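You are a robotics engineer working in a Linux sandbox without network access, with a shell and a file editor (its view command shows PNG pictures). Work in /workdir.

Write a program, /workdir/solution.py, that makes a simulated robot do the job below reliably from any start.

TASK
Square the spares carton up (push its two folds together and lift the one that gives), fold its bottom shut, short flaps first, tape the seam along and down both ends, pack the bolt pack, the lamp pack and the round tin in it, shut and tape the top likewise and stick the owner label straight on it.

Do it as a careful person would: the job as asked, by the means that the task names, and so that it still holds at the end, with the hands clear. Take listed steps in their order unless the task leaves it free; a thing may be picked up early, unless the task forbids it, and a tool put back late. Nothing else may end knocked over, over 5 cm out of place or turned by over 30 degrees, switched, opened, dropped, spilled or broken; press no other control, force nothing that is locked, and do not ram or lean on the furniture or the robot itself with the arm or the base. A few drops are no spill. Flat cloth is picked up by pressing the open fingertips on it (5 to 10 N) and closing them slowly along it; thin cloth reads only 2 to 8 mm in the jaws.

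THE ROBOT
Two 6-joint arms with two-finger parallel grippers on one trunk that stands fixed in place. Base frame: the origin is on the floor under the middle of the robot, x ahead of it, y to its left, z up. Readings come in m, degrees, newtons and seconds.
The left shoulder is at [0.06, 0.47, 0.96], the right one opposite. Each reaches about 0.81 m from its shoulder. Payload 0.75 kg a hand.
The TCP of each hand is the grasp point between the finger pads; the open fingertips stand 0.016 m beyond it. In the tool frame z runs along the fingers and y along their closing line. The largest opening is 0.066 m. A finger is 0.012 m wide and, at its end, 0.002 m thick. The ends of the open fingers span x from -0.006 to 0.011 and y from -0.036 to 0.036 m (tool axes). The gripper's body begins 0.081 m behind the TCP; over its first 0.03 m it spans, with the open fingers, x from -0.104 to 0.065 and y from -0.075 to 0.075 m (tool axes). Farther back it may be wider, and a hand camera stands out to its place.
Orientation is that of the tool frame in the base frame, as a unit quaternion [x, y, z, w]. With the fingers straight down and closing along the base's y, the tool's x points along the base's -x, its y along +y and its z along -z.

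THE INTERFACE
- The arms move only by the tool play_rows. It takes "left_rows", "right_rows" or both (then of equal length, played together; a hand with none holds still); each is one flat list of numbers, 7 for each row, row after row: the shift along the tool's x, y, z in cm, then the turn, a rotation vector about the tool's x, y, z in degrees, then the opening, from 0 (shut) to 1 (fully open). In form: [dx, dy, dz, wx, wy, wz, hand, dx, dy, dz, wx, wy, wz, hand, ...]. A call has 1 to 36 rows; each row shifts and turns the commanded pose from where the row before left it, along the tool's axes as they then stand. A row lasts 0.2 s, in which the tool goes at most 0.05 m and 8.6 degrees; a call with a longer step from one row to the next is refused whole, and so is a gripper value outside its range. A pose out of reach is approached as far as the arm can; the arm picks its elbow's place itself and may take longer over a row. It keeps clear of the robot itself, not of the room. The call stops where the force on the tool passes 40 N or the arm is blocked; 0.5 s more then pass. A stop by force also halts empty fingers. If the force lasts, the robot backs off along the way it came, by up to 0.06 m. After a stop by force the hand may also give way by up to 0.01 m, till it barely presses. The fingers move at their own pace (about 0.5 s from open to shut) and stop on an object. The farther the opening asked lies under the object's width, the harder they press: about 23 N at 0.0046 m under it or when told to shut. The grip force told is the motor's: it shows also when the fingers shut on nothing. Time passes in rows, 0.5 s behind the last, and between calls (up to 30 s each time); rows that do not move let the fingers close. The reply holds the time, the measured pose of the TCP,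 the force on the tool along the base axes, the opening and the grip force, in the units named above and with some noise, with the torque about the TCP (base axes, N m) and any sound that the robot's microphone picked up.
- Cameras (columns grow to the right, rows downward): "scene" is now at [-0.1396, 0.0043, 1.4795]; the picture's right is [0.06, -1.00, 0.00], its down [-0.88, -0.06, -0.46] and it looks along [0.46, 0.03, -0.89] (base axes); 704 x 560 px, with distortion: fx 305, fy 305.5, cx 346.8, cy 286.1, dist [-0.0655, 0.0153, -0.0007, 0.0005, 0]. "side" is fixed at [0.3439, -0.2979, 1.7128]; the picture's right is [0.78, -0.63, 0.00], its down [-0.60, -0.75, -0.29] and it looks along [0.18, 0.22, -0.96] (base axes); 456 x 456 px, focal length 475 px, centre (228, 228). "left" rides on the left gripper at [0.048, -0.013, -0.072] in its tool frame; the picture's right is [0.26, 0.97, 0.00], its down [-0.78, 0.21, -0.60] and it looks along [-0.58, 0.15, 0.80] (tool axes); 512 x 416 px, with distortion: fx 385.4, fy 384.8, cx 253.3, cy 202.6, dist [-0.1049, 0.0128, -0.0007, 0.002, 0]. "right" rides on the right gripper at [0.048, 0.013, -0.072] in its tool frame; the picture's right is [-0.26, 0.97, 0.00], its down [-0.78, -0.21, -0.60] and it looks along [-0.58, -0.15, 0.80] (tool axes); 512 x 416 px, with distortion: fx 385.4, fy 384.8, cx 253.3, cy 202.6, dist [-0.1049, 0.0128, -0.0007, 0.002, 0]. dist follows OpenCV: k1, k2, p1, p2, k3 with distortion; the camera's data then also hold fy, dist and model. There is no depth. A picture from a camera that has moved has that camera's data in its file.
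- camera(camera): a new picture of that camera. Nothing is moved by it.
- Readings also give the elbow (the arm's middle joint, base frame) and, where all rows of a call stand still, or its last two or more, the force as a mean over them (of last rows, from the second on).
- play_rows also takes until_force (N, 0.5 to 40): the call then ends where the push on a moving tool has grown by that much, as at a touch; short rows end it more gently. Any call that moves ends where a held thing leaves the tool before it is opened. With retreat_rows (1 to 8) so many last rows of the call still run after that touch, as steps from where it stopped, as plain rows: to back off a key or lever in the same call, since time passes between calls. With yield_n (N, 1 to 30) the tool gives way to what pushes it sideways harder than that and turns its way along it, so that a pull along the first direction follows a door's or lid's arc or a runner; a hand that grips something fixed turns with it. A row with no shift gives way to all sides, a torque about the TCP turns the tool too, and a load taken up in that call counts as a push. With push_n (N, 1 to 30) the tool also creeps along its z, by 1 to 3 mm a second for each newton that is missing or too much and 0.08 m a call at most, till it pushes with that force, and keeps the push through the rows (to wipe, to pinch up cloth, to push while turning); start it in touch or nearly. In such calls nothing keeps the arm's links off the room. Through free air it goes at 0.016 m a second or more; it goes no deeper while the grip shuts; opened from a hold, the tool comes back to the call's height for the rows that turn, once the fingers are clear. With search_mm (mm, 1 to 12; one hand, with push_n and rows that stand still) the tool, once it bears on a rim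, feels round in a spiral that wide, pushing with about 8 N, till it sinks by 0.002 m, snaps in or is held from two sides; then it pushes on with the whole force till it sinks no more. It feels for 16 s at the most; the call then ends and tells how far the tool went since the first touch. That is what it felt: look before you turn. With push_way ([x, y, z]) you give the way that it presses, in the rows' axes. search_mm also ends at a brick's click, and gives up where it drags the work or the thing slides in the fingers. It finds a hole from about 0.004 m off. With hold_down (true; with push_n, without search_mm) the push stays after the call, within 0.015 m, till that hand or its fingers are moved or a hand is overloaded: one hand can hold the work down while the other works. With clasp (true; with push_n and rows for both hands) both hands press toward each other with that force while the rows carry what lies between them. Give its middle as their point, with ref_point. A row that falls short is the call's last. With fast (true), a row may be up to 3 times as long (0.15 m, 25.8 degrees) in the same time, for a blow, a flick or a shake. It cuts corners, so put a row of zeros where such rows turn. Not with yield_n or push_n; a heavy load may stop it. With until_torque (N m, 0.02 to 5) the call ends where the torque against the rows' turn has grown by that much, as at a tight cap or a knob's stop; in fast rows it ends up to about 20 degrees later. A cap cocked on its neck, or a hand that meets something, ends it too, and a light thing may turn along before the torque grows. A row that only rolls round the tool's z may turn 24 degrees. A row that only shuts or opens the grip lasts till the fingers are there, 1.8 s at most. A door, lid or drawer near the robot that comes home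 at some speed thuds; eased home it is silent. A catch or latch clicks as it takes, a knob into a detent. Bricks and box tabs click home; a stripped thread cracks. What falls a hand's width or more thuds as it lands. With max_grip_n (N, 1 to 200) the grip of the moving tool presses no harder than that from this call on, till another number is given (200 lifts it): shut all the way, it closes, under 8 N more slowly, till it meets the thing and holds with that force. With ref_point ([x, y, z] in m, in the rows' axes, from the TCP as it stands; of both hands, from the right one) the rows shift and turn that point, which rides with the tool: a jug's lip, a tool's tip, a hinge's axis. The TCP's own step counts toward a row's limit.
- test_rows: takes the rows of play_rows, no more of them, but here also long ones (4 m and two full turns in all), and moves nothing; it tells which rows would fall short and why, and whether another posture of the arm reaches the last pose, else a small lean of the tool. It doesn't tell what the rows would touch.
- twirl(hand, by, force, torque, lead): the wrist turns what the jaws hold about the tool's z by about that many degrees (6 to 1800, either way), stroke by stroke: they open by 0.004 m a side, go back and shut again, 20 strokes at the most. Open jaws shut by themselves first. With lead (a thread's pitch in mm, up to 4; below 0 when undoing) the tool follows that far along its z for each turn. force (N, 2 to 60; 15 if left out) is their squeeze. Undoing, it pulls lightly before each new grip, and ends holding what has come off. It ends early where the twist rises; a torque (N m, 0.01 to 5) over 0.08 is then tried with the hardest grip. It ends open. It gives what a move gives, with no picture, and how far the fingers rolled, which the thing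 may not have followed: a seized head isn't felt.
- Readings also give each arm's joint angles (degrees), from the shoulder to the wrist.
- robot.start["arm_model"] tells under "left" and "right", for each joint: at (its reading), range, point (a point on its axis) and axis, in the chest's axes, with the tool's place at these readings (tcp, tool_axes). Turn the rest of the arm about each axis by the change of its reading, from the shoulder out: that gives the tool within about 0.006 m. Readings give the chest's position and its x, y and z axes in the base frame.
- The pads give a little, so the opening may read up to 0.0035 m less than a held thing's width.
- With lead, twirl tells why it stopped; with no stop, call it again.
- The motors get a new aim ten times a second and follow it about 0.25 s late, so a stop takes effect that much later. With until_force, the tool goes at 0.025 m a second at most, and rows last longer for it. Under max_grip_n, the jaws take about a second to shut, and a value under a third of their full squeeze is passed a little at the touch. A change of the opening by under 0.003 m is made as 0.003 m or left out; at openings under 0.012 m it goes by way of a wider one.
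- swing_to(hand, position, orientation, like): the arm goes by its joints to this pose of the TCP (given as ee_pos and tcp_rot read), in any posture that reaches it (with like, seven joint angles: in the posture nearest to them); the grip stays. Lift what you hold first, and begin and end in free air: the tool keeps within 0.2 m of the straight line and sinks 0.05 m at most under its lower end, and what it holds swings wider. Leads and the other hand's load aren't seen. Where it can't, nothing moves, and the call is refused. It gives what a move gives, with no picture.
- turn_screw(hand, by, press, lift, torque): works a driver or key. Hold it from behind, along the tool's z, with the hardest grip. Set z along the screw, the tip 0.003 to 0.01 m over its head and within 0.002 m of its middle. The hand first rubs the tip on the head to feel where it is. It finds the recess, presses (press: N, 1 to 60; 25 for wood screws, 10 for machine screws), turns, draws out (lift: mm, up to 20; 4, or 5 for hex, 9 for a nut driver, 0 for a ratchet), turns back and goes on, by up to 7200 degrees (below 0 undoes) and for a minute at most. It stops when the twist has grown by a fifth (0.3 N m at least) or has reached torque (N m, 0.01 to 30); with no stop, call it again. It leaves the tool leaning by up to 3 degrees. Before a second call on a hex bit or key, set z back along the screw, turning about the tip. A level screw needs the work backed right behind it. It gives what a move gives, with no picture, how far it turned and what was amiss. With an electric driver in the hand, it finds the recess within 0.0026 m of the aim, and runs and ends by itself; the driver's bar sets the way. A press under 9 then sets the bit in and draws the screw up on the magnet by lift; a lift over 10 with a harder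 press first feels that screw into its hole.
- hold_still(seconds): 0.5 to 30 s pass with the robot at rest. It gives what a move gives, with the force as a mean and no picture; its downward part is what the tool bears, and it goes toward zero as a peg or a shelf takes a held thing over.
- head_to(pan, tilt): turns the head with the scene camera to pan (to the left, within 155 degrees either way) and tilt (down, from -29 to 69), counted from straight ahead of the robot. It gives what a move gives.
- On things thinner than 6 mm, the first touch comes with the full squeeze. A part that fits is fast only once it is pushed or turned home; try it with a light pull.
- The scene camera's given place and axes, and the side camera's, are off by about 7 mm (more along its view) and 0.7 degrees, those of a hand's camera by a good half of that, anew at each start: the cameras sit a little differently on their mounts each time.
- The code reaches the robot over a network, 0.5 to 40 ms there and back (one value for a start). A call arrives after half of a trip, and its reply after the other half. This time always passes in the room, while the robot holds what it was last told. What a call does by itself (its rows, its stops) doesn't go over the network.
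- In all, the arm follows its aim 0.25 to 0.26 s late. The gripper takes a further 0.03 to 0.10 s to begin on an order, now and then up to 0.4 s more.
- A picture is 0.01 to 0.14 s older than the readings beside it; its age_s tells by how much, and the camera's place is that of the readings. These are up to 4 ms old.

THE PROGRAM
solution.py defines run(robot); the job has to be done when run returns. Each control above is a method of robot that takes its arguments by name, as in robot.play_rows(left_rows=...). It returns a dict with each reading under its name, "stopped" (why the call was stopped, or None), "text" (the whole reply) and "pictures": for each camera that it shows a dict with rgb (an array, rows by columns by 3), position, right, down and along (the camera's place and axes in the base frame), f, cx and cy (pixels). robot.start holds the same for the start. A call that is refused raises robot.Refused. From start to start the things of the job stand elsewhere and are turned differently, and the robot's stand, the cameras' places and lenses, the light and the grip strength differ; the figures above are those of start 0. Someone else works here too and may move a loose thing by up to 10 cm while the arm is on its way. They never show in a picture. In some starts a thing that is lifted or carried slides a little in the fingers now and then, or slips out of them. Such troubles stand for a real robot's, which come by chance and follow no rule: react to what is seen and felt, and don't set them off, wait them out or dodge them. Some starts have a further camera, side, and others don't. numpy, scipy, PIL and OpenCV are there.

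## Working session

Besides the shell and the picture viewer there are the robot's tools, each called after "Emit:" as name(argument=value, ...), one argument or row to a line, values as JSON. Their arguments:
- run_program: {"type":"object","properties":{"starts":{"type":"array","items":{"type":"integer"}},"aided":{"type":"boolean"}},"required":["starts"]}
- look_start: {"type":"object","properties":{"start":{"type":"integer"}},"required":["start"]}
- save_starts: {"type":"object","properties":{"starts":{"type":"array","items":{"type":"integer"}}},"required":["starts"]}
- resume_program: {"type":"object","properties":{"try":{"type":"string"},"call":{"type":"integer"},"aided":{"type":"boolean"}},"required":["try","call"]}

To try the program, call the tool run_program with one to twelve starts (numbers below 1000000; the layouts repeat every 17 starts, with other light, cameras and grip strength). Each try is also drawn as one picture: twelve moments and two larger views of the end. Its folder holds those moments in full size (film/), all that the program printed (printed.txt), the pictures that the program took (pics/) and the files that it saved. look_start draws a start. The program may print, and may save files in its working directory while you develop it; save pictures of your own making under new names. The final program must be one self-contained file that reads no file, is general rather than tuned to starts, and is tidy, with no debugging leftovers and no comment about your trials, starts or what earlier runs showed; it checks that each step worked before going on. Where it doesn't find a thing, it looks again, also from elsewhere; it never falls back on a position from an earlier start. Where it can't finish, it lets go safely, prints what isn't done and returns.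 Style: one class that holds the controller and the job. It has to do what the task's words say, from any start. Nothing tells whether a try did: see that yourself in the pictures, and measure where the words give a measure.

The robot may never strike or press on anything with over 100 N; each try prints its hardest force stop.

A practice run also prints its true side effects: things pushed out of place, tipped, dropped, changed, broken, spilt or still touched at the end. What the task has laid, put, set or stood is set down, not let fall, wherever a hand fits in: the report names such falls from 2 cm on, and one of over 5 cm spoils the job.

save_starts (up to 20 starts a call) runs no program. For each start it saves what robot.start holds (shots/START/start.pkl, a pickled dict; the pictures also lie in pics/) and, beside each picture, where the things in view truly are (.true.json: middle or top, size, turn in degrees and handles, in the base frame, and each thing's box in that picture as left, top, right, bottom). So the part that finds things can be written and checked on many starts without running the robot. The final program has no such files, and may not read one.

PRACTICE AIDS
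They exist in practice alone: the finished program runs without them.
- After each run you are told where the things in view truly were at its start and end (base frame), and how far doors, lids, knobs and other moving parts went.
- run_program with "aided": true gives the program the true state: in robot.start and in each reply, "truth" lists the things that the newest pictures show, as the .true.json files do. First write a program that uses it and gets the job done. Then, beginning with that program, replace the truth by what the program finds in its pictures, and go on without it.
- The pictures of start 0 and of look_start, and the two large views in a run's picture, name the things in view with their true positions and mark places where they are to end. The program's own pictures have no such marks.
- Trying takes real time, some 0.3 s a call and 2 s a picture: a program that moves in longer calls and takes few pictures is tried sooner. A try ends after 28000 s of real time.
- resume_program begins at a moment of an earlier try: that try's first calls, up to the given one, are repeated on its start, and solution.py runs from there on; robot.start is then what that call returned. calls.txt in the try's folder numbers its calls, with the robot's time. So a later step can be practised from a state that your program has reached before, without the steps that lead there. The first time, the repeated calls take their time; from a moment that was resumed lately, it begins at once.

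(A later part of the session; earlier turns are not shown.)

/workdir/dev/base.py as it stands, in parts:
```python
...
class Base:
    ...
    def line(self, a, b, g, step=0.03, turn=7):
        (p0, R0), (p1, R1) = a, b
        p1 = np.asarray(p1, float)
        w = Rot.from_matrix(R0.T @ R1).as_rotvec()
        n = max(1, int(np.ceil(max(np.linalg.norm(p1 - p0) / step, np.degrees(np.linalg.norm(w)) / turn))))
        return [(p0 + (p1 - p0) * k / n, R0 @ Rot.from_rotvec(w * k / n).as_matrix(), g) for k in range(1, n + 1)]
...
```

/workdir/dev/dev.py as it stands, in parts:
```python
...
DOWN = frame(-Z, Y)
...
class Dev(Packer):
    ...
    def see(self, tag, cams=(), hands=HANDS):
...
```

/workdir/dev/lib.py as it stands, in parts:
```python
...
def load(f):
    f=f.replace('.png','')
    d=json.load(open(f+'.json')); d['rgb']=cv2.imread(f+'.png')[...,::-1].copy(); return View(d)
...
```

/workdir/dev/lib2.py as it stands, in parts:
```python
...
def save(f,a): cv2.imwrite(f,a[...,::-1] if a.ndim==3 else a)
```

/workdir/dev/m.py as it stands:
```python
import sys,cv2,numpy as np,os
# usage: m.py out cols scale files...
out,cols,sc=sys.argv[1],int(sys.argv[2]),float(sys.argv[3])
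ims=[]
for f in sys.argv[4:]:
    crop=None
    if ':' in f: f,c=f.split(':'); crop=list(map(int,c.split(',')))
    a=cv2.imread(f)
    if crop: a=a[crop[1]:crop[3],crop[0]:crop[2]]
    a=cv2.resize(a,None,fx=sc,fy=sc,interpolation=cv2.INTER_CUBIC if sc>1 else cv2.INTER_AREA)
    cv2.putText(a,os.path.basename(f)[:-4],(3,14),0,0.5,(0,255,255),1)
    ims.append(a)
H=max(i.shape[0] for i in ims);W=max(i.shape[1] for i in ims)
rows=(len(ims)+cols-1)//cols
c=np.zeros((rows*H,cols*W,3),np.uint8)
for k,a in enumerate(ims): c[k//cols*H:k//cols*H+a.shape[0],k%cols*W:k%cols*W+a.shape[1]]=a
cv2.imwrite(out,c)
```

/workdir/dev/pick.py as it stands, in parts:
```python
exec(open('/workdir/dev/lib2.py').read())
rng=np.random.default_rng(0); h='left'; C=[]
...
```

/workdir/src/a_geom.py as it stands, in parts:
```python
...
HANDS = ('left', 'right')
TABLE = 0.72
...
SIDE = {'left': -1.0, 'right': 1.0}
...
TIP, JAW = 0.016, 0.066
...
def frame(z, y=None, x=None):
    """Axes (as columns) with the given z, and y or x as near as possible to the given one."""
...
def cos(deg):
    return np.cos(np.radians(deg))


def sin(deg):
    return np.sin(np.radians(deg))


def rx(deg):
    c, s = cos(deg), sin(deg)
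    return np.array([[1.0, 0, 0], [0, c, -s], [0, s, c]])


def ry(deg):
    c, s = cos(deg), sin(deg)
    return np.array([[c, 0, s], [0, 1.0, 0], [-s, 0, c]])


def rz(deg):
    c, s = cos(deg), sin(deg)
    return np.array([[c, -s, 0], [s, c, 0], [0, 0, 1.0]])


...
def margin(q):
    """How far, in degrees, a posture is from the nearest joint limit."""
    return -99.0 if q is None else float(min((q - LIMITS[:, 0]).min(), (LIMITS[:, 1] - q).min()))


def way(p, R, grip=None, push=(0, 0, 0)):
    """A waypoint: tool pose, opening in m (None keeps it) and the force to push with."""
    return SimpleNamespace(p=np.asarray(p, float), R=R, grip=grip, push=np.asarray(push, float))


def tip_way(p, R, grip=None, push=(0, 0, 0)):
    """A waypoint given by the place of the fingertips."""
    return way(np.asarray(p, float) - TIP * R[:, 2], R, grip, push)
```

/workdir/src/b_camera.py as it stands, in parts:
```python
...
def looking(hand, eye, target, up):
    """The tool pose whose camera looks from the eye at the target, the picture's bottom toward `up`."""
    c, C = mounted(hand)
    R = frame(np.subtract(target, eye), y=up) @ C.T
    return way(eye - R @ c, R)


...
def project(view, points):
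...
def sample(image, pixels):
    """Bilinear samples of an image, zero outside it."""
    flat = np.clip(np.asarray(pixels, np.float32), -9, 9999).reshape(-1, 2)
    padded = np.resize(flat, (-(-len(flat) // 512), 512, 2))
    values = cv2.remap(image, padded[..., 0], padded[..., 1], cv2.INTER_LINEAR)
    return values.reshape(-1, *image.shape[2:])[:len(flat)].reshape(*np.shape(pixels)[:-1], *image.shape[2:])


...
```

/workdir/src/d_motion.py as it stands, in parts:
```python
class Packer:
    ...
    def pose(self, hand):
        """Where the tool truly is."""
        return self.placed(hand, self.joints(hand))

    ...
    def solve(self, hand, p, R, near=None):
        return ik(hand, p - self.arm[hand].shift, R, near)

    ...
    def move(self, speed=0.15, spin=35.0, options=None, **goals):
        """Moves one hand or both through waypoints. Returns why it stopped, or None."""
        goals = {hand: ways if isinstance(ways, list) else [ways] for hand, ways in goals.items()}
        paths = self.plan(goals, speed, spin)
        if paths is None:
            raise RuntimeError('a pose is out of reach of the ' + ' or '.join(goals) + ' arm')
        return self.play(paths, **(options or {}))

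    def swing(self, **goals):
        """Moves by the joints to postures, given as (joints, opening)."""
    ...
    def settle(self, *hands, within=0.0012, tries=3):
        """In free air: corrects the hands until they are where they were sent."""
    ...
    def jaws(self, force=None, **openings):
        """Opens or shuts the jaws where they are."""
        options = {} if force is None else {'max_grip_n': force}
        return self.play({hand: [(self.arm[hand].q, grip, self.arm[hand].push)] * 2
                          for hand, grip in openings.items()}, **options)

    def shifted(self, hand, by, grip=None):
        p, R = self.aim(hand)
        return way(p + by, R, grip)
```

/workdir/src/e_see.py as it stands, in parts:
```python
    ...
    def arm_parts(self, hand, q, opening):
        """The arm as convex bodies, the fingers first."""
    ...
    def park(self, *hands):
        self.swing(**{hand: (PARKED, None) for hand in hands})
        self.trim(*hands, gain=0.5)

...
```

Emit:
resume_program(
  try="014_start4",
  call=56,
  aided=true,
)

```text
start 4: the program ran to its end; ended at 103 s after 23 calls; force stops 0; side effects: spares carton right is still touched; picture: runs/016_start4/film.png
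truly, at the start (base frame, m): spares carton middle [0.472, 0.027, 0.722], turned -96.0 degrees; bolt pack middle [0.464, 0.27, 0.737], turned -111.0 degrees; spares carton inside top [0.428, 0.032, 0.808], turned -96.0 degrees; lamp pack middle [0.375, -0.337, 0.74], turned -84.0 degrees; round tin middle [0.466, 0.425, 0.735], turned -114.0 degrees; owner label middle [0.61, 0.249, 0.795], turned -96.0 degrees; spares carton left bottom flap middle [0.387, 0.072, 0.729], turned to 0.0 degrees (shut 90.0, open 0.0); spares carton left wall middle [0.476, 0.062, 0.729], turned to 2.0 degrees (shut 90.0, open 0.0); spares carton front bottom flap middle [0.379, 0.037, 0.722], turned to 0.0 degrees (shut 90.0, open 0.0); label feeder middle [0.635, 0.247, 0.757], turned -96.0 degrees; spares carton back bottom flap middle [0.361, -0.132, 0.732], turned to 0.0 degrees (shut 90.0, open 0.0); spares carton right bottom flap middle [0.361, -0.167, 0.725], turned to -0.0 degrees (shut 90.0, open 0.0); spares carton left top flap middle [0.565, 0.052, 0.729], turned to 0.0 degrees (shut 90.0, open 0.0); spares carton back wall middle [0.454, -0.142, 0.732], turned to 178.0 degrees (shut 90.0, open 0.0); spares carton front top flap middle [0.566, 0.017, 0.722], turned to 0.0 degrees (shut 90.0, open 0.0); spares carton back top flap middle [0.547, -0.152, 0.732], turned to 0.0 degrees (shut 90.0, open 0.0)
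truly, at the end (base frame, m): spares carton middle [0.465, -0.105, 0.722], turned -96.0 degrees; bolt pack middle [0.464, 0.27, 0.737], turned -111.0 degrees; spares carton inside top [0.42, -0.1, 0.808], turned -96.0 degrees; lamp pack middle [0.373, -0.337, 0.74], turned -83.0 degrees; round tin middle [0.466, 0.425, 0.735], turned -114.0 degrees; owner label middle [0.61, 0.249, 0.795], turned -96.0 degrees; spares carton left wall middle [0.474, -0.015, 0.803], turned to 68.0 degrees (shut 90.0, open 0.0); spares carton right wall middle [0.449, -0.257, 0.802], turned to 68.0 degrees (shut 90.0, open 0.0); spares carton left bottom flap middle [0.384, -0.006, 0.803], turned to -0.2 degrees (shut 90.0, open 0.0); spares carton left top flap middle [0.563, -0.024, 0.803], turned to -0.1 degrees (shut 90.0, open 0.0); spares carton right bottom flap middle [0.36, -0.248, 0.802], turned to 0.1 degrees (shut 90.0, open 0.0); spares carton right top flap middle [0.539, -0.266, 0.802], turned to 0.0 degrees (shut 90.0, open 0.0); spares carton back wall middle [0.458, -0.168, 0.883], turned to 112.0 degrees (shut 90.0, open 0.0); spares carton back bottom flap middle [0.365, -0.158, 0.883], turned to 0.1 degrees (shut 90.0, open 0.0); spares carton front bottom flap middle [0.371, -0.095, 0.722], turned to 0.9 degrees (shut 90.0, open 0.0); spares carton back top flap middle [0.552, -0.177, 0.883], turned to 0.2 degrees (shut 90.0, open 0.0)
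truly, parts that move: spares carton left bottom flap turns from 90 (shut) to 0 (open) degrees: 0 at the start, -0.2 to 0 on the way, -0.2 at the end; spares carton left wall turns from 90 (shut) to 0 (open) degrees: 2 at the start, 2 to 129.6 on the way, 68 at the end; spares carton front bottom flap turns from 90 (shut) to 0 (open) degrees: 0 at the start, 0 to 0.9 on the way, 0.9 at the end; spares carton back bottom flap turns from 90 (shut) to 0 (open) degrees: 0 at the start, 0 to 0.1 on the way, 0.1 at the end; spares carton right bottom flap turns from 90 (shut) to 0 (open) degrees: -0 at the start, -0 to 0.1 on the way, 0.1 at the end; spares carton left top flap turns from 90 (shut) to 0 (open) degrees: 0 at the start, -0.1 to 0 on the way, -0.1 at the end; spares carton back wall turns from 90 (shut) to 0 (open) degrees: 178 at the start, 50.4 to 178 on the way, 112 at the end; spares carton front top flap turns from 90 (shut) to 0 (open) degrees: 0 at the start, 0 to 0.4 on the way, 0.4 at the end
#57 go L[489 168 738]e[3 9 0]F[3 3 4]w46 R[452 -190 873]e[3 -4 0]F[-6 -9 1]w46 | C[473 38 723] y-96.0 t0 bw126 lw54 rw54
#59 moved L[474 44 738]e[1 6 -3]F[-10 13 4]w46 R[436 -320 866]e[1 -1 0]F[6 0 -1]w46 | C[459 -86 723] y-96.0 t0 bw130 lw50 rw50
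#60 leant L[476 45 737]e[3 6 -5]F[3 3 1]w46 R[437 -322 867]e[2 -3 2]F[5 0 1]w46 | C[460 -89 725] y-96.0 t1 bw128 lw52 rw52
#62 95 L[473 46 740]e[0 2 -4]F[10 -5 -8]w46 R[449 -207 902]e[2 1 5]F[-6 -6 4]w46 | C[459 -88 727] y-95.0 t3 bw84 lw96 rw96
#63 back 80 | C[459 -89 727] y-95.0 t3 bw101 lw79 rw79
#64 back 65 | C[459 -90 726] y-96.0 t2 bw116 lw64 rw64
#65 back 50 | C[458 -92 726] y-96.0 t2 bw131 lw49 rw49
#66 back 35 | C[458 -94 725] y-96.0 t2 bw145 lw35 rw35
#68 110 L[473 52 761]e[-2 -4 1]F[7 -3 -6]w46 R[451 -165 888]e[0 0 1]F[-6 -8 0]w46 | C[463 -104 722] y-96.0 t0 bw66 lw114 rw114
#69 back 95 | C[467 -92 722] y-96.0 t0 bw87 lw93 rw93
#70 back 80 | C[467 -91 722] y-96.0 t0 bw102 lw78 rw78
#71 back 65 | C[467 -92 722] y-96.0 t0 bw117 lw63 rw63
#72 back 50 | C[468 -92 722] y-96.0 t0 bw133 lw47 rw47
#74 125 L[474 79 774]e[-3 -1 -3]F[2 0 1]w46 R[458 -126 868]e[2 -1 1]F[-6 -8 1]w46 | C[465 -104 722] y-96.0 t0 bw50 lw130 rw130
#75 back 110 | C[465 -105 722] y-96.0 t0 bw67 lw113 rw113
#76 back 95 | C[465 -105 722] y-96.0 t0 bw83 lw97 rw97
#77 back 80 | C[465 -105 722] y-96.0 t0 bw97 lw83 rw83
#78 back 65 | C[465 -105 722] y-96.0 t0 bw112 lw68 rw68
#79 end L[470 22 781]e[-1 1 -1]F[-8 6 6]w46 R[439 -297 882]e[1 -3 1]F[7 3 -2]w46 | C[465 -105 722] y-96.0 t0 bw112 lw68 rw68
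```

```bash
cd /workdir && cat > dev/e11.py <<'EOF'
def lean(h, deg):
    return rx(SIDE[h] * deg) @ frame(-Z, x=[0, -SIDE[h], 0])
RESUME = ('016_start4', 78)
def main(b):
    T = b.see('go', ['scene'])
    c = np.array(T['']['centre']); c[2] = TABLE
    Q = rz(T['']['yaw'] + 90)
    def arc(a, f=0, out=0):
        R = Q @ lean('right', np.interp(a, [55, 70, 130], [8, 0, 0]))
        depth = 0.018
        at = [0, -0.12 - (0.17 + out) * cos(a) - 0.0035 * sin(a), 0.007 + (0.17 + out) * sin(a) + 0.0023]
        return way(c + Q @ at - R @ [-0.002 - 0.396 * depth, 0, 0.016 - depth], R, 0.046, Q @ np.array([0, f, 0.]))
    for a in (55, 45, 35, 25, 15):
        b.move(right=[arc(a + 5), arc(a)], speed=0.06)
        b.see(f' back {a}', hands=[])
    b.move(left=b.shifted('left', [0, 0.05, 0.2]), right=b.shifted('right', [0, -0.04, 0.2]))
    b.park(*HANDS)
    T = b.see('parked', ['scene', 'side'])
    g = np.array([0.565, -0.376, 0.749])
    for eye, tg in (([0.0, 0.0, 0.26], [0.03, 0, 0]), ([0.07, 0.0, 0.15], [0.11, 0.0, 0]), ([0.02, 0.16, 0.11], [0.11, 0.02, 0]), ([0.04, -0.15, 0.11], [0.10, 0.0, 0])):
        try:
            w = looking('right', g + eye, g + tg, X + Z); w.grip = JAW
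            b.swing(right=(b.solve('right', w.p, w.R), JAW)); b.see('v', ['right'], hands=['right'])
        except Exception as e: print('no', eye)
    print([t for t in b.robot.truth if 'gun' in t['name'] or 'tape' in t['name']])
EOF
./mk dev/e11.py
```

```text
(no output)
```

Emit:
resume_program(
  try="016_start4",
  call=78,
  aided=true,
)

```text
start 4: the program ran to its end; ended at 116 s after 10 calls; force stops 0; side effects: none; picture: runs/017_start4/film.png
truly, at the start (base frame, m): spares carton middle [0.472, 0.027, 0.722], turned -96.0 degrees; bolt pack middle [0.464, 0.27, 0.737], turned -111.0 degrees; spares carton inside top [0.428, 0.032, 0.808], turned -96.0 degrees; lamp pack middle [0.375, -0.337, 0.74], turned -84.0 degrees; round tin middle [0.466, 0.425, 0.735], turned -114.0 degrees; owner label middle [0.61, 0.249, 0.795], turned -96.0 degrees; spares carton left bottom flap middle [0.387, 0.072, 0.729], turned to 0.0 degrees (shut 90.0, open 0.0); spares carton left wall middle [0.476, 0.062, 0.729], turned to 2.0 degrees (shut 90.0, open 0.0); spares carton front bottom flap middle [0.379, 0.037, 0.722], turned to 0.0 degrees (shut 90.0, open 0.0); label feeder middle [0.635, 0.247, 0.757], turned -96.0 degrees; spares carton back bottom flap middle [0.361, -0.132, 0.732], turned to 0.0 degrees (shut 90.0, open 0.0); spares carton right bottom flap middle [0.361, -0.167, 0.725], turned to -0.0 degrees (shut 90.0, open 0.0); spares carton left top flap middle [0.565, 0.052, 0.729], turned to 0.0 degrees (shut 90.0, open 0.0); spares carton back wall middle [0.454, -0.142, 0.732], turned to 178.0 degrees (shut 90.0, open 0.0); spares carton front top flap middle [0.566, 0.017, 0.722], turned to 0.0 degrees (shut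 90.0, open 0.0); spares carton back top flap middle [0.547, -0.152, 0.732], turned to 0.0 degrees (shut 90.0, open 0.0)
truly, at the end (base frame, m): spares carton middle [0.465, -0.105, 0.722], turned -96.0 degrees; bolt pack middle [0.464, 0.27, 0.737], turned -111.0 degrees; lamp pack middle [0.373, -0.337, 0.74], turned -83.0 degrees; round tin middle [0.466, 0.425, 0.735], turned -114.0 degrees; owner label middle [0.61, 0.249, 0.795], turned -96.0 degrees; spares carton right bottom flap middle [0.358, -0.26, 0.795], turned to 0.1 degrees (shut 90.0, open 0.0); spares carton back bottom flap middle [0.362, -0.182, 0.871], turned to 0.1 degrees (shut 90.0, open 0.0); spares carton right wall middle [0.448, -0.269, 0.796], turned to 59.0 degrees (shut 90.0, open 0.0); spares carton back wall middle [0.456, -0.192, 0.871], turned to 121.0 degrees (shut 90.0, open 0.0); spares carton back top flap middle [0.549, -0.201, 0.871], turned to 0.2 degrees (shut 90.0, open 0.0); red tape gun middle [0.563, -0.376, 0.749], turned 1.0 degrees
truly, parts that move: spares carton left bottom flap turns from 90 (shut) to 0 (open) degrees: 0 at the start, -0.2 to 0 on the way, -0.2 at the end; spares carton left wall turns from 90 (shut) to 0 (open) degrees: 2 at the start, 2 to 129.6 on the way, 59 at the end; spares carton front bottom flap turns from 90 (shut) to 0 (open) degrees: 0 at the start, 0 to 0.9 on the way, 0.9 at the end; spares carton back bottom flap turns from 90 (shut) to 0 (open) degrees: 0 at the start, 0 to 0.1 on the way, 0.1 at the end; spares carton right bottom flap turns from 90 (shut) to 0 (open) degrees: -0 at the start, -0 to 0.1 on the way, 0.1 at the end; spares carton left top flap turns from 90 (shut) to 0 (open) degrees: 0 at the start, -0.1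 to 0 on the way, -0.1 at the end; spares carton back wall turns from 90 (shut) to 0 (open) degrees: 178 at the start, 50.4 to 178 on the way, 121 at the end; spares carton front top flap turns from 90 (shut) to 0 (open) degrees: 0 at the start, 0 to 0.4 on the way, 0.4 at the end
#79 go L[470 22 782]e[-1 2 -1]F[-8 6 5]w46 R[439 -297 882]e[1 -3 1]F[7 2 -1]w46 | C[465 -105 722] y-96.0 t0 bw112 lw68 rw68
#80 back 55 | C[465 -105 722] y-96.0 t0 bw121 lw59 rw59
#81 back 45 | C[465 -105 722] y-96.0 t0 bw121 lw59 rw59
#82 back 35 | C[465 -105 722] y-96.0 t0 bw121 lw59 rw59
#83 back 25 | C[465 -105 722] y-96.0 t0 bw121 lw59 rw59
#84 back 15 | C[465 -105 722] y-96.0 t0 bw121 lw59 rw59
#88 parked L[294 471 1056]e[0 -1 1]F[5 0 3]w46 R[292 -474 1058]e[-3 -3 -4]F[1 1 1]w46 | C[465 -105 722] y-96.0 t0 bw121 rw59
no [0.0, 0.0, 0.26]
no [0.07, 0.0, 0.15]
no [0.02, 0.16, 0.11]
no [0.04, -0.15, 0.11]
[{'name': 'red tape gun', 'centre': [0.563, -0.376, 0.749], 'size': [0.307, 0.125, 0.058], 'yaw': 1.0, 'tilt': 0, 'foot_top_z': [0.72, 0.778], 'handles': [[0.47, -0.395, 0.749]]}]
```

```bash
cd /workdir
cat >> dev/dev.py <<'EOF'
def peek(b, hand, eye, target, tag='v'):
    best = None
    for a in range(0, 360, 20):
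        w = looking(hand, np.array(eye, float), target, rz(a) @ X + 0.01 * Z)
        q = b.solve(hand, w.p, w.R)
        if margin(q) > 3:
            low = min(p[:, 2].min() for p in b.arm_parts(hand, q, JAW))
            s = min(low, 0.80) - 0.0001 * np.abs(q - b.arm[hand].q).sum()
            if low > 0.785 and (best is None or s > best[0]): best = (s, q)
    if best is None: print('no view', eye); return
    b.swing(**{hand: (best[1], None)}); b.see(tag, [hand], hands=[hand])
EOF
cat > dev/e12.py <<'EOF'
RESUME = ('011_start4', 32)
def main(b):
    g = np.array([0.565, -0.376, 0.749])
    for eye, tg in (([0.0, 0.0, 0.30], [0.02, 0, 0]), ([0.07, 0.0, 0.17], [0.11, 0.0, 0]), ([0.03, 0.14, 0.13], [0.11, 0.02, 0]), ([0.04, -0.13, 0.13], [0.10, 0.0, 0]), ([-0.07, 0.02, 0.17], [-0.05, 0.0, 0])):
        peek(b, 'right', g + eye, g + tg)
EOF
./mk dev/e12.py
```

```text
(no output)
```

Emit:
resume_program(
  try="011_start4",
  call=32,
  aided=true,
)

```text
start 4: the program ran to its end; ended at 54 s after 10 calls; force stops 0; side effects: none; picture: runs/018_start4/film.png
truly, at the start (base frame, m): spares carton middle [0.472, 0.027, 0.722], turned -96.0 degrees; bolt pack middle [0.464, 0.27, 0.737], turned -111.0 degrees; spares carton inside top [0.428, 0.032, 0.808], turned -96.0 degrees; lamp pack middle [0.375, -0.337, 0.74], turned -84.0 degrees; round tin middle [0.466, 0.425, 0.735], turned -114.0 degrees; owner label middle [0.61, 0.249, 0.795], turned -96.0 degrees; spares carton left bottom flap middle [0.387, 0.072, 0.729], turned to 0.0 degrees (shut 90.0, open 0.0); spares carton left wall middle [0.476, 0.062, 0.729], turned to 2.0 degrees (shut 90.0, open 0.0); spares carton front bottom flap middle [0.379, 0.037, 0.722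], turned to 0.0 degrees (shut 90.0, open 0.0); label feeder middle [0.635, 0.247, 0.757], turned -96.0 degrees; spares carton back bottom flap middle [0.361, -0.132, 0.732], turned to 0.0 degrees (shut 90.0, open 0.0); spares carton right bottom flap middle [0.361, -0.167, 0.725], turned to -0.0 degrees (shut 90.0, open 0.0); spares carton left top flap middle [0.565, 0.052, 0.729], turned to 0.0 degrees (shut 90.0, open 0.0); spares carton back wall middle [0.454, -0.142, 0.732], turned to 178.0 degrees (shut 90.0, open 0.0); spares carton front top flap middle [0.566, 0.017, 0.722], turned to 0.0 degrees (shut 90.0, open 0.0); spares carton back top flap middle [0.547, -0.152, 0.732], turned to 0.0 degrees (shut 90.0, open 0.0)
truly, at the end (base frame, m): spares carton middle [0.472, 0.027, 0.722], turned -96.0 degrees; bolt pack middle [0.464, 0.27, 0.737], turned -111.0 degrees; spares carton inside top [0.428, 0.032, 0.808], turned -96.0 degrees; lamp pack middle [0.375, -0.337, 0.74], turned -84.0 degrees; round tin middle [0.466, 0.425, 0.735], turned -114.0 degrees; owner label middle [0.61, 0.249, 0.795], turned -96.0 degrees; red tape gun middle [0.565, -0.376, 0.749], turned -3.0 degrees; spares carton right top flap middle [0.54, -0.186, 0.725], turned to -0.0 degrees (shut 90.0, open 0.0); spares carton back top flap middle [0.547, -0.152, 0.732], turned to 0.0 degrees (shut 90.0, open 0.0); spares carton back wall middle [0.454, -0.142, 0.732], turned to 178.0 degrees (shut 90.0, open 0.0); spares carton right bottom flap middle [0.361, -0.167, 0.725], turned to -0.0 degrees (shut 90.0, open 0.0); spares carton back bottom flap middle [0.361, -0.132, 0.732], turned to 0.0 degrees (shut 90.0, open 0.0); spares carton front top flap middle [0.566, 0.017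, 0.722], turned to 0.0 degrees (shut 90.0, open 0.0); spares carton left top flap middle [0.565, 0.052, 0.729], turned to 0.0 degrees (shut 90.0, open 0.0); spares carton front bottom flap middle [0.379, 0.037, 0.722], turned to 0.0 degrees (shut 90.0, open 0.0); spares carton left wall middle [0.476, 0.062, 0.729], turned to 2.0 degrees (shut 90.0, open 0.0)
truly, parts that move: spares carton left bottom flap turns from 90 (shut) to 0 (open) degrees: 0 at the start, 0 to 0 on the way, 0 at the end; spares carton left wall turns from 90 (shut) to 0 (open) degrees: 2 at the start, 2 to 2 on the way, 2 at the end; spares carton front bottom flap turns from 90 (shut) to 0 (open) degrees: 0 at the start, 0 to 0 on the way, 0 at the end; spares carton back bottom flap turns from 90 (shut) to 0 (open) degrees: 0 at the start, 0 to 0 on the way, 0 at the end; spares carton right bottom flap turns from 90 (shut) to 0 (open) degrees: -0 at the start, -0 to -0 on the way, -0 at the end; spares carton left top flap turns from 90 (shut) to 0 (open) degrees: 0 at the start, 0 to 0 on the way, 0 at the end; spares carton back wall turns from 90 (shut) to 0 (open) degrees: 178 at the start, 178 to 178 on the way, 178 at the end; spares carton front top flap turns from 90 (shut) to 0 (open) degrees: 0 at the start, 0 to 0 on the way, 0 at the end
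#34 v R[571 -374 961]e[1 -1 0]F[-10 0 -1]w66 | C[472 27 722] y-96.0 t0 bw178 rw2
#36 v R[654 -375 834]e[-1 -2 1]F[1 0 1]w66 | C[472 27 722] y-96.0 t0 bw178
#38 v R[630 -287 819]e[0 2 1]F[-13 -6 1]w66 | C[472 27 722] y-96.0 t0 bw178 lw2
#40 v R[631 -451 819]e[0 -2 1]F[13 0 -2]w66 | C[472 27 722] y-96.0 t0 bw178
#42 v R[503 -366 834]e[1 1 2]F[8 2 -3]w66 | C[472 27 722] y-96.0 t0 bw178 lw2
```

```bash
cd /workdir && cat dev/lib2.py; ls runs/018_start4/pics; cat > /tmp/g.py <<'EOF'
exec(open('/workdir/dev/lib2.py').read())
import pickle
V = pickle.load(open('runs/018_start4/views.pkl','rb'))
g = np.array([0.565,-0.376,0.749]); Q = rz(-3)
def ortho(v, z, x0,x1,y0,y1, step):
    xs = np.arange(x0,x1,step); ys = np.arange(y1,y0,-step)
    P = np.stack(np.broadcast_arrays(xs[None], ys[:,None], 0.0),-1) @ Q.T + [g[0],g[1],z]
    im = sample(v.rgb, project(v,P)).copy()
    for x in np.arange(np.ceil(x0*100),x1*100):
        u=int((x/100-x0)/step); cv2.line(im,(u,0),(u,8),(0,255,0)); 
        if x%2==0: cv2.putText(im,str(int(x)),(u-6,20),0,0.4,(0,255,0))
        for y in np.arange(np.ceil(y0*100),y1*100):
            cv2.circle(im,(u,int((y1-y/100)/step)),1,(0,255,255),-1)
    for y in np.arange(np.ceil(y0*100),y1*100):
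        u=int((y1-y/100)/step)
        if y%2==0: cv2.putText(im,str(int(y)),(2,u+4),0,0.4,(0,255,0))
    return im
save('v/a.png', ortho(V[0],0.749,-0.17,0.18,-0.08,0.08,0.0003))
EOF
timeout 60 python3 /tmp/g.py; python3 dev/m.py v/b.png 2 1.4 $(ls runs/018_start4/pics/*_right.png | tail -4)
```

```text
import json,glob,os,sys,pickle,time
for f in sorted(glob.glob('/workdir/src/[a-c]*.py')): exec(compile(open(f).read(),f,'exec'))
np.set_printoptions(precision=4, suppress=True, linewidth=200)
def save(f,a): cv2.imwrite(f,a[...,::-1] if a.ndim==3 else a)
038_scene.json
038_scene.png
040_right.json
040_right.png
042_right.json
042_right.png
045_right.json
045_right.png
047_right.json
047_right.png
050_right.json
050_right.png
```

View /workdir/v/a.png

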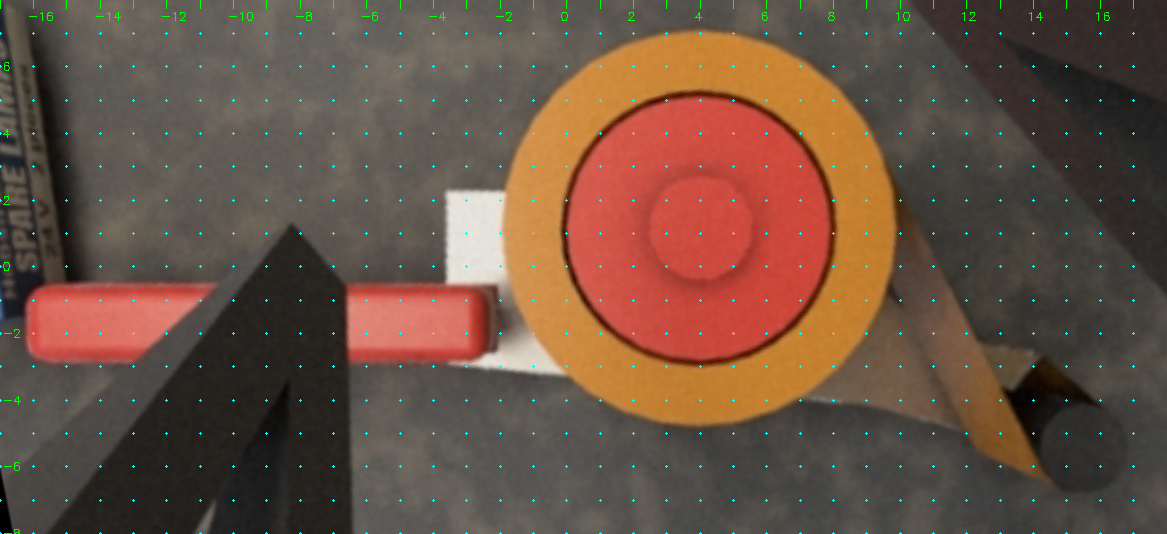

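View /workdir/v/b.png

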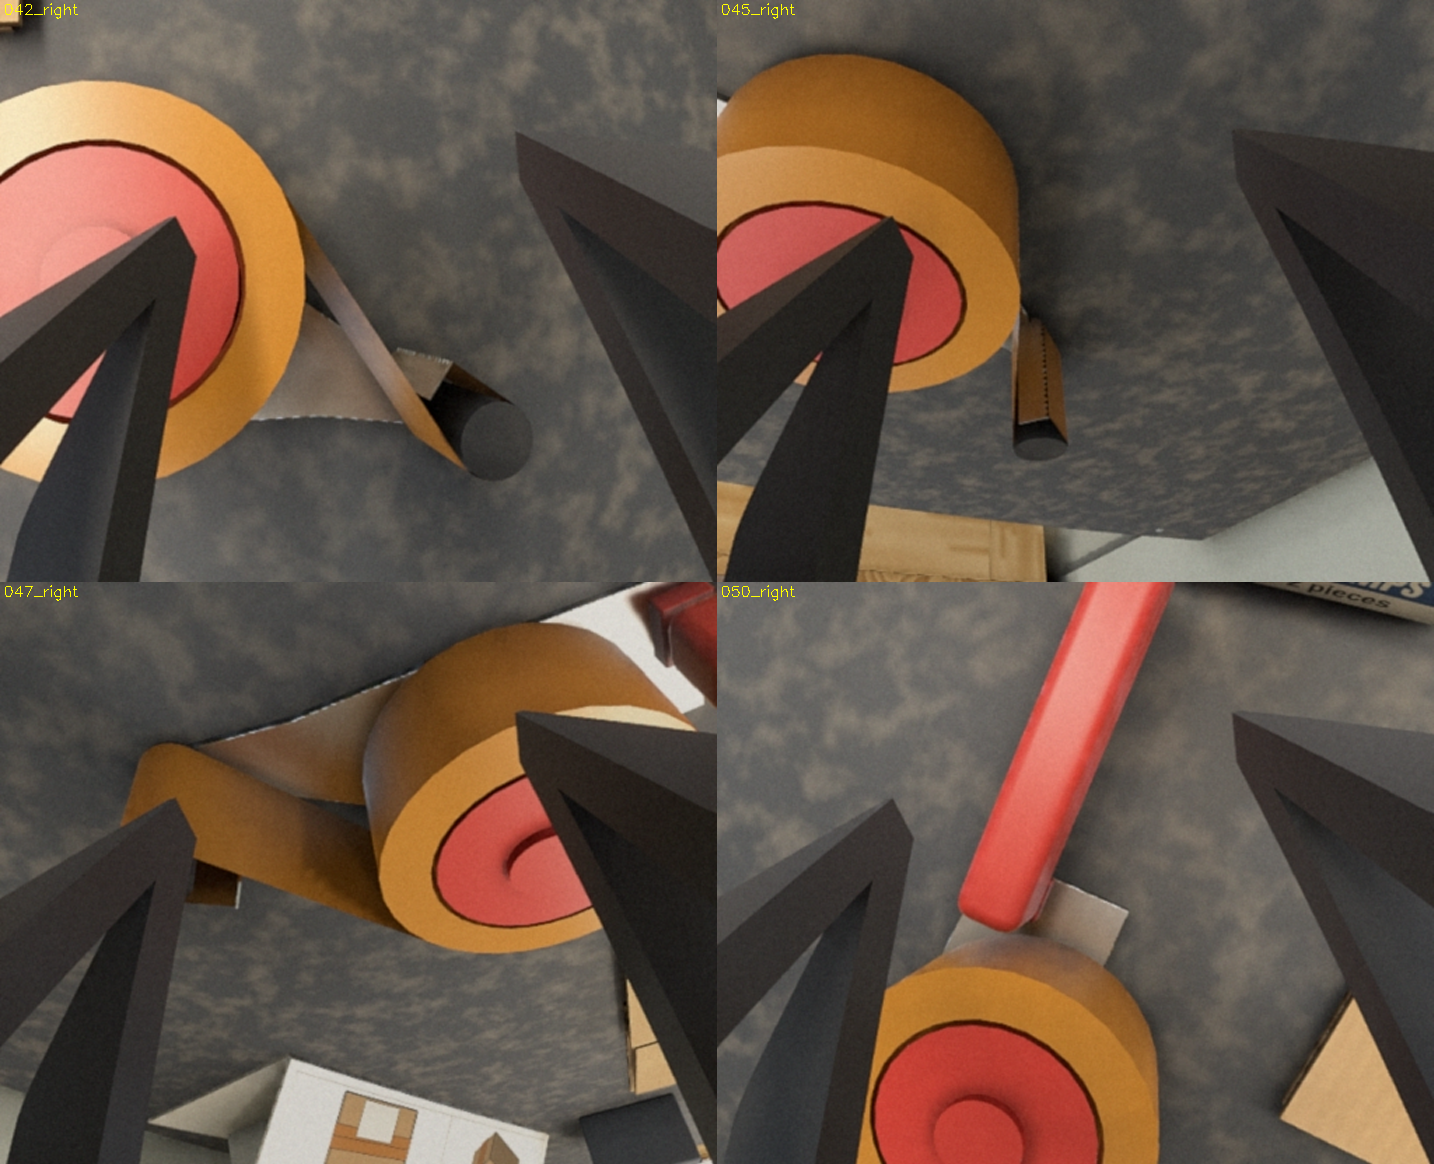

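```bash
cd /workdir && cat >> /tmp/g.py <<'EOF'
ims=[ortho(V[k],0.773,0.07,0.17,-0.075,0.025,0.00022) for k in (1,2,3)]
save('v/a.png', np.hstack(ims))
EOF
timeout 60 python3 /tmp/g.py; python3 dev/m.py v/b.png 3 4 runs/018_start4/pics/042_right.png:270,235,390,355 runs/018_start4/pics/045_right.png:185,215,285,335 runs/018_start4/pics/047_right.png:80,110,200,245
```

```text
(no output)
```

View /workdir/v/a.png

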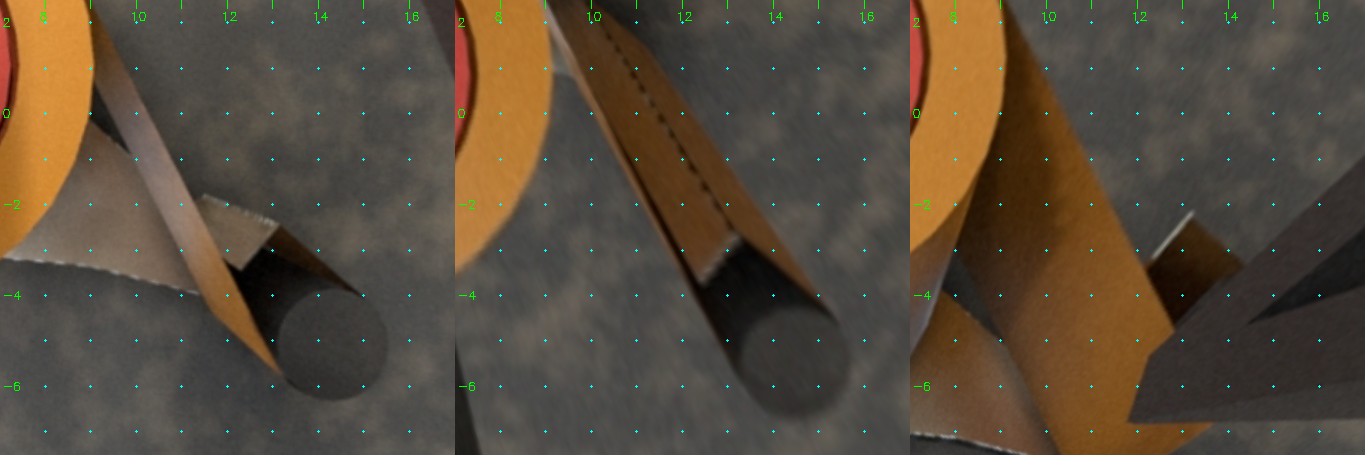

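View /workdir/v/b.png

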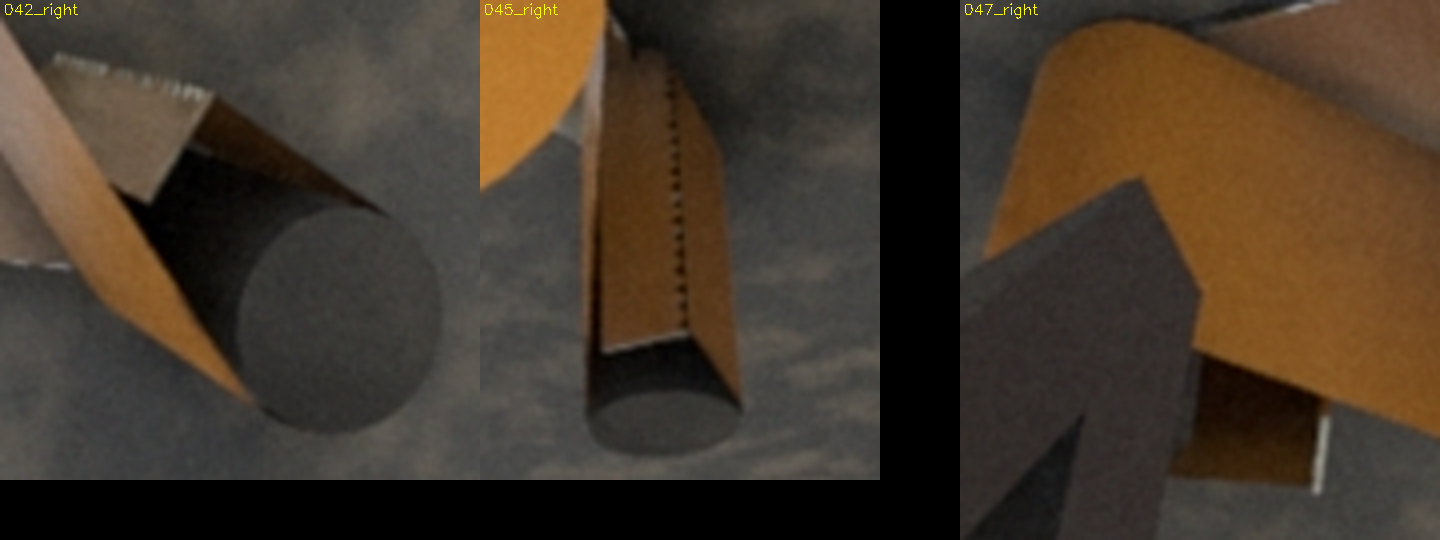

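```bash
cd /workdir
cat > dev/e13.py <<'EOF'
RESUME = ('011_start4', 32)
def gun(b):
    t = b.T().get('red tape gun')
    if t: print('   gun', t['centre'], t['yaw'], t['tilt'], t['foot_top_z'], t.get('handles'))
def main(b):
    g = np.array([0.565, -0.376, 0.749]); G = rz(-3)
    Rg = ry(-30) @ DOWN; pg = np.array([-0.045, -0.018, 0.0])
    def W(c, G, grip=None): return way(c + G @ pg + [0, 0, 0.002], G @ Rg, grip)
    b.move(right=[W(g + 0.08 * Z, G, 0.05)]); b.settle('right')
    b.move(right=[W(g, G, 0.05)], speed=0.06); b.see('at', ['right'], ['right'])
    b.jaws(right=0); b.see('shut', [], ['right']); gun(b)
    b.arm['right'].load = (0.3, Rg.T @ np.array([0.06, 0.015, 0]))
    b.move(right=W(g + 0.03 * Z, G), speed=0.04); b.see('up3', ['scene'], ['right']); gun(b)
    b.move(right=W(g + 0.12 * Z, G), speed=0.06); b.see('up12', [], ['right']); gun(b)
    print(b.reply['right_moment'])
    b.move(right=W(g + 0.2 * Z, G), speed=0.06); b.see('up20', ['scene', 'right'], ['right']); gun(b)
    b.move(right=W(g + 0.17 * Z, G), speed=0.06); b.see('up17', [], ['right']); gun(b)
    print(b.reply['right_moment'])
    b.reply = b.robot.hold_still(seconds=5); gun(b)
EOF
./mk dev/e13.py
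```

```text
(no output)
```

Emit:
resume_program(
  try="011_start4",
  call=32,
  aided=true,
)

```text
start 4: the program ran to its end; ended at 62 s after 15 calls; force stops 0; side effects: spares tape gun is still touched; picture: runs/019_start4/film.png
truly, at the start (base frame, m): spares carton middle [0.472, 0.027, 0.722], turned -96.0 degrees; bolt pack middle [0.464, 0.27, 0.737], turned -111.0 degrees; spares carton inside top [0.428, 0.032, 0.808], turned -96.0 degrees; lamp pack middle [0.375, -0.337, 0.74], turned -84.0 degrees; round tin middle [0.466, 0.425, 0.735], turned -114.0 degrees; owner label middle [0.61, 0.249, 0.795], turned -96.0 degrees; spares carton left bottom flap middle [0.387, 0.072, 0.729], turned to 0.0 degrees (shut 90.0, open 0.0); spares carton left wall middle [0.476, 0.062, 0.729], turned to 2.0 degrees (shut 90.0, open 0.0); spares carton front bottom flap middle [0.379, 0.037, 0.722], turned to 0.0 degrees (shut 90.0, open 0.0); label feeder middle [0.635, 0.247, 0.757], turned -96.0 degrees; spares carton back bottom flap middle [0.361, -0.132, 0.732], turned to 0.0 degrees (shut 90.0, open 0.0); spares carton right bottom flap middle [0.361, -0.167, 0.725], turned to -0.0 degrees (shut 90.0, open 0.0); spares carton left top flap middle [0.565, 0.052, 0.729], turned to 0.0 degrees (shut 90.0, open 0.0); spares carton back wall middle [0.454, -0.142, 0.732], turned to 178.0 degrees (shut 90.0, open 0.0); spares carton front top flap middle [0.566, 0.017, 0.722], turned to 0.0 degrees (shut 90.0, open 0.0); spares carton back top flap middle [0.547, -0.152, 0.732], turned to 0.0 degrees (shut 90.0, open 0.0)
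truly, at the end (base frame, m): spares carton middle [0.472, 0.027, 0.722], turned -96.0 degrees; bolt pack middle [0.464, 0.27, 0.737], turned -111.0 degrees; spares carton inside top [0.428, 0.032, 0.808], turned -96.0 degrees; lamp pack middle [0.375, -0.337, 0.74], turned -84.0 degrees; round tin middle [0.466, 0.425, 0.735], turned -114.0 degrees; owner label middle [0.61, 0.249, 0.795], turned -96.0 degrees; red tape gun middle [0.561, -0.379, 0.915], turned -3.0 degrees; spares carton back top flap middle [0.547, -0.152, 0.732], turned to 0.0 degrees (shut 90.0, open 0.0); spares carton back wall middle [0.454, -0.142, 0.732], turned to 178.0 degrees (shut 90.0, open 0.0); spares carton right bottom flap middle [0.361, -0.167, 0.725], turned to -0.0 degrees (shut 90.0, open 0.0); spares carton back bottom flap middle [0.361, -0.132, 0.732], turned to 0.0 degrees (shut 90.0, open 0.0)
truly, parts that move: spares carton left bottom flap turns from 90 (shut) to 0 (open) degrees: 0 at the start, 0 to 0 on the way, 0 at the end; spares carton left wall turns from 90 (shut) to 0 (open) degrees: 2 at the start, 2 to 2 on the way, 2 at the end; spares carton front bottom flap turns from 90 (shut) to 0 (open) degrees: 0 at the start, 0 to 0 on the way, 0 at the end; spares carton back bottom flap turns from 90 (shut) to 0 (open) degrees: 0 at the start, 0 to 0 on the way, 0 at the end; spares carton right bottom flap turns from 90 (shut) to 0 (open) degrees: -0 at the start, -0 to -0 on the way, -0 at the end; spares carton left top flap turns from 90 (shut) to 0 (open) degrees: 0 at the start, 0 to 0 on the way, 0 at the end; spares carton back wall turns from 90 (shut) to 0 (open) degrees: 178 at the start, 178 to 178 on the way, 178 at the end; spares carton front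 top flap turns from 90 (shut) to 0 (open) degrees: 0 at the start, 0 to 0 on the way, 0 at the end
#38 at R[519 -392 751]e[0 0 0]F[-3 -1 4]w50 | C[472 27 722] y-96.0 t0 bw178
#39 shut R[520 -391 751]e[0 0 0]F[-6 0 5]w22 | C[472 27 722] y-96.0 t0 bw178
   gun [0.565, -0.377, 0.749] -3.0 0 [0.72, 0.778] [[0.471, -0.389, 0.749]]
#41 up3 R[518 -392 781]e[-1 -1 0]F[7 2 -10]w22 | C[472 27 722] y-96.0 t0 bw178
   gun [0.563, -0.378, 0.778] -3.0 1 [0.746, 0.81] [[0.469, -0.39, 0.78]]
#42 up12 R[519 -391 871]e[0 0 0]F[0 0 -10]w22 | C[472 27 722] y-96.0 t0 bw178
   gun [0.564, -0.377, 0.868] -3.0 2 [0.834, 0.901] [[0.47, -0.39, 0.871]]
[-0.04, 0.21, 0.01]
#45 up20 R[518 -390 951]e[-1 1 0]F[1 1 -9]w22 | C[472 27 722] y-96.0 t0 bw178
   gun [0.563, -0.376, 0.948] -3.0 2 [0.913, 0.983] [[0.469, -0.389, 0.951]]
#46 up17 R[516 -393 920]e[-3 -1 -1]F[0 0 0]w22 | C[472 27 722] y-96.0 t0 bw178
   gun [0.561, -0.378, 0.916] -3.0 3 [0.88, 0.953] [[0.467, -0.391, 0.921]]
[-0.09, 0.44, -0.11]
   gun [0.561, -0.379, 0.915] -3.0 3 [0.878, 0.952] [[0.467, -0.391, 0.92]]
```

```bash
cd /workdir
cat > dev/e14.py <<'EOF'
RESUME = ('019_start4', 45)
def gun(b):
    t = b.T().get('red tape gun')
    if t:
        p, R = b.pose('right')
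        print('   gun in hand', ((np.array(t['centre']) - p) @ R @ Rg.T * 1000).round(), ((np.array(t['handles'][0]) - p) @ R @ Rg.T * 1000).round(), t['foot_top_z'], b.reply['right_moment'], [t for t in b.robot.truth if 'tape' in t['name'] and 'gun' not in t['name']])
Rg = ry(-30) @ DOWN; pg = np.array([-0.045, -0.016, 0.002]); roller = np.array([0.142, -0.051, 0])
def main(b):
    t = -X
    def W(at, lam, push=(0, 0, 0)):
        gx, gy = -(Z * cos(lam) + t * sin(lam)), -(t * cos(lam) - Z * sin(lam))
        G = np.column_stack([gx, gy, np.cross(gx, gy)])
        return way(np.array(at) + G @ (pg - roller), G @ ry(-3) @ Rg, None, push)
    b.arm['right'].load = (0.36, Rg.T @ np.array([0.07, 0.015, 0]))
    RL = rx(-35) @ frame(-Z, x=-Y)
    w = W([0.55, -0.07, 0.85], 30)
    print(b.solve('right', w.p, w.R), b.arm['right'].q)
    b.move(right=w); b.see('turned', ['scene'], ['right']); gun(b)
    b.move(left=[tip_way([0.47, 0.08, 0.8], RL), tip_way([0.47, 0.08, 0.74], RL)], right=W([0.55, -0.07, 0.76], 30))
    b.settle(*HANDS); b.see('above', ['scene']); gun(b)
    b.move(left=tip_way([0.47, 0.08, 0.731], RL, None, (0, 0, -12)), right=W([0.55, -0.07, 0.746], 30, (0, 0, -6)), speed=0.02); b.see('down'); gun(b)
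    for x in (0.53, 0.50, 0.46, 0.42):
        b.move(right=W([x, -0.07, 0.746], 30, (0, 0, -6)), speed=0.04); b.see(f'x{x}', [], ['right']); gun(b)
    b.see('rolled', ['scene', 'left'])
    b.move(right=W([0.39, -0.07, 0.776], 30), speed=0.04); b.see('lifted', ['scene', 'left'], ['right']); gun(b)
    for lam in (10, 0, -10, -20, -30):
        b.move(right=W([0.39, -0.07, 0.776], lam), speed=0.04); b.see(f'lam{lam}', ['left'], ['right']); gun(b)
    b.move(right=W([0.37, -0.07, 0.796], -30), speed=0.04); b.see('pulled', ['scene', 'left'], ['right']); gun(b)
EOF
./mk dev/e14.py
```

```text
(no output)
```

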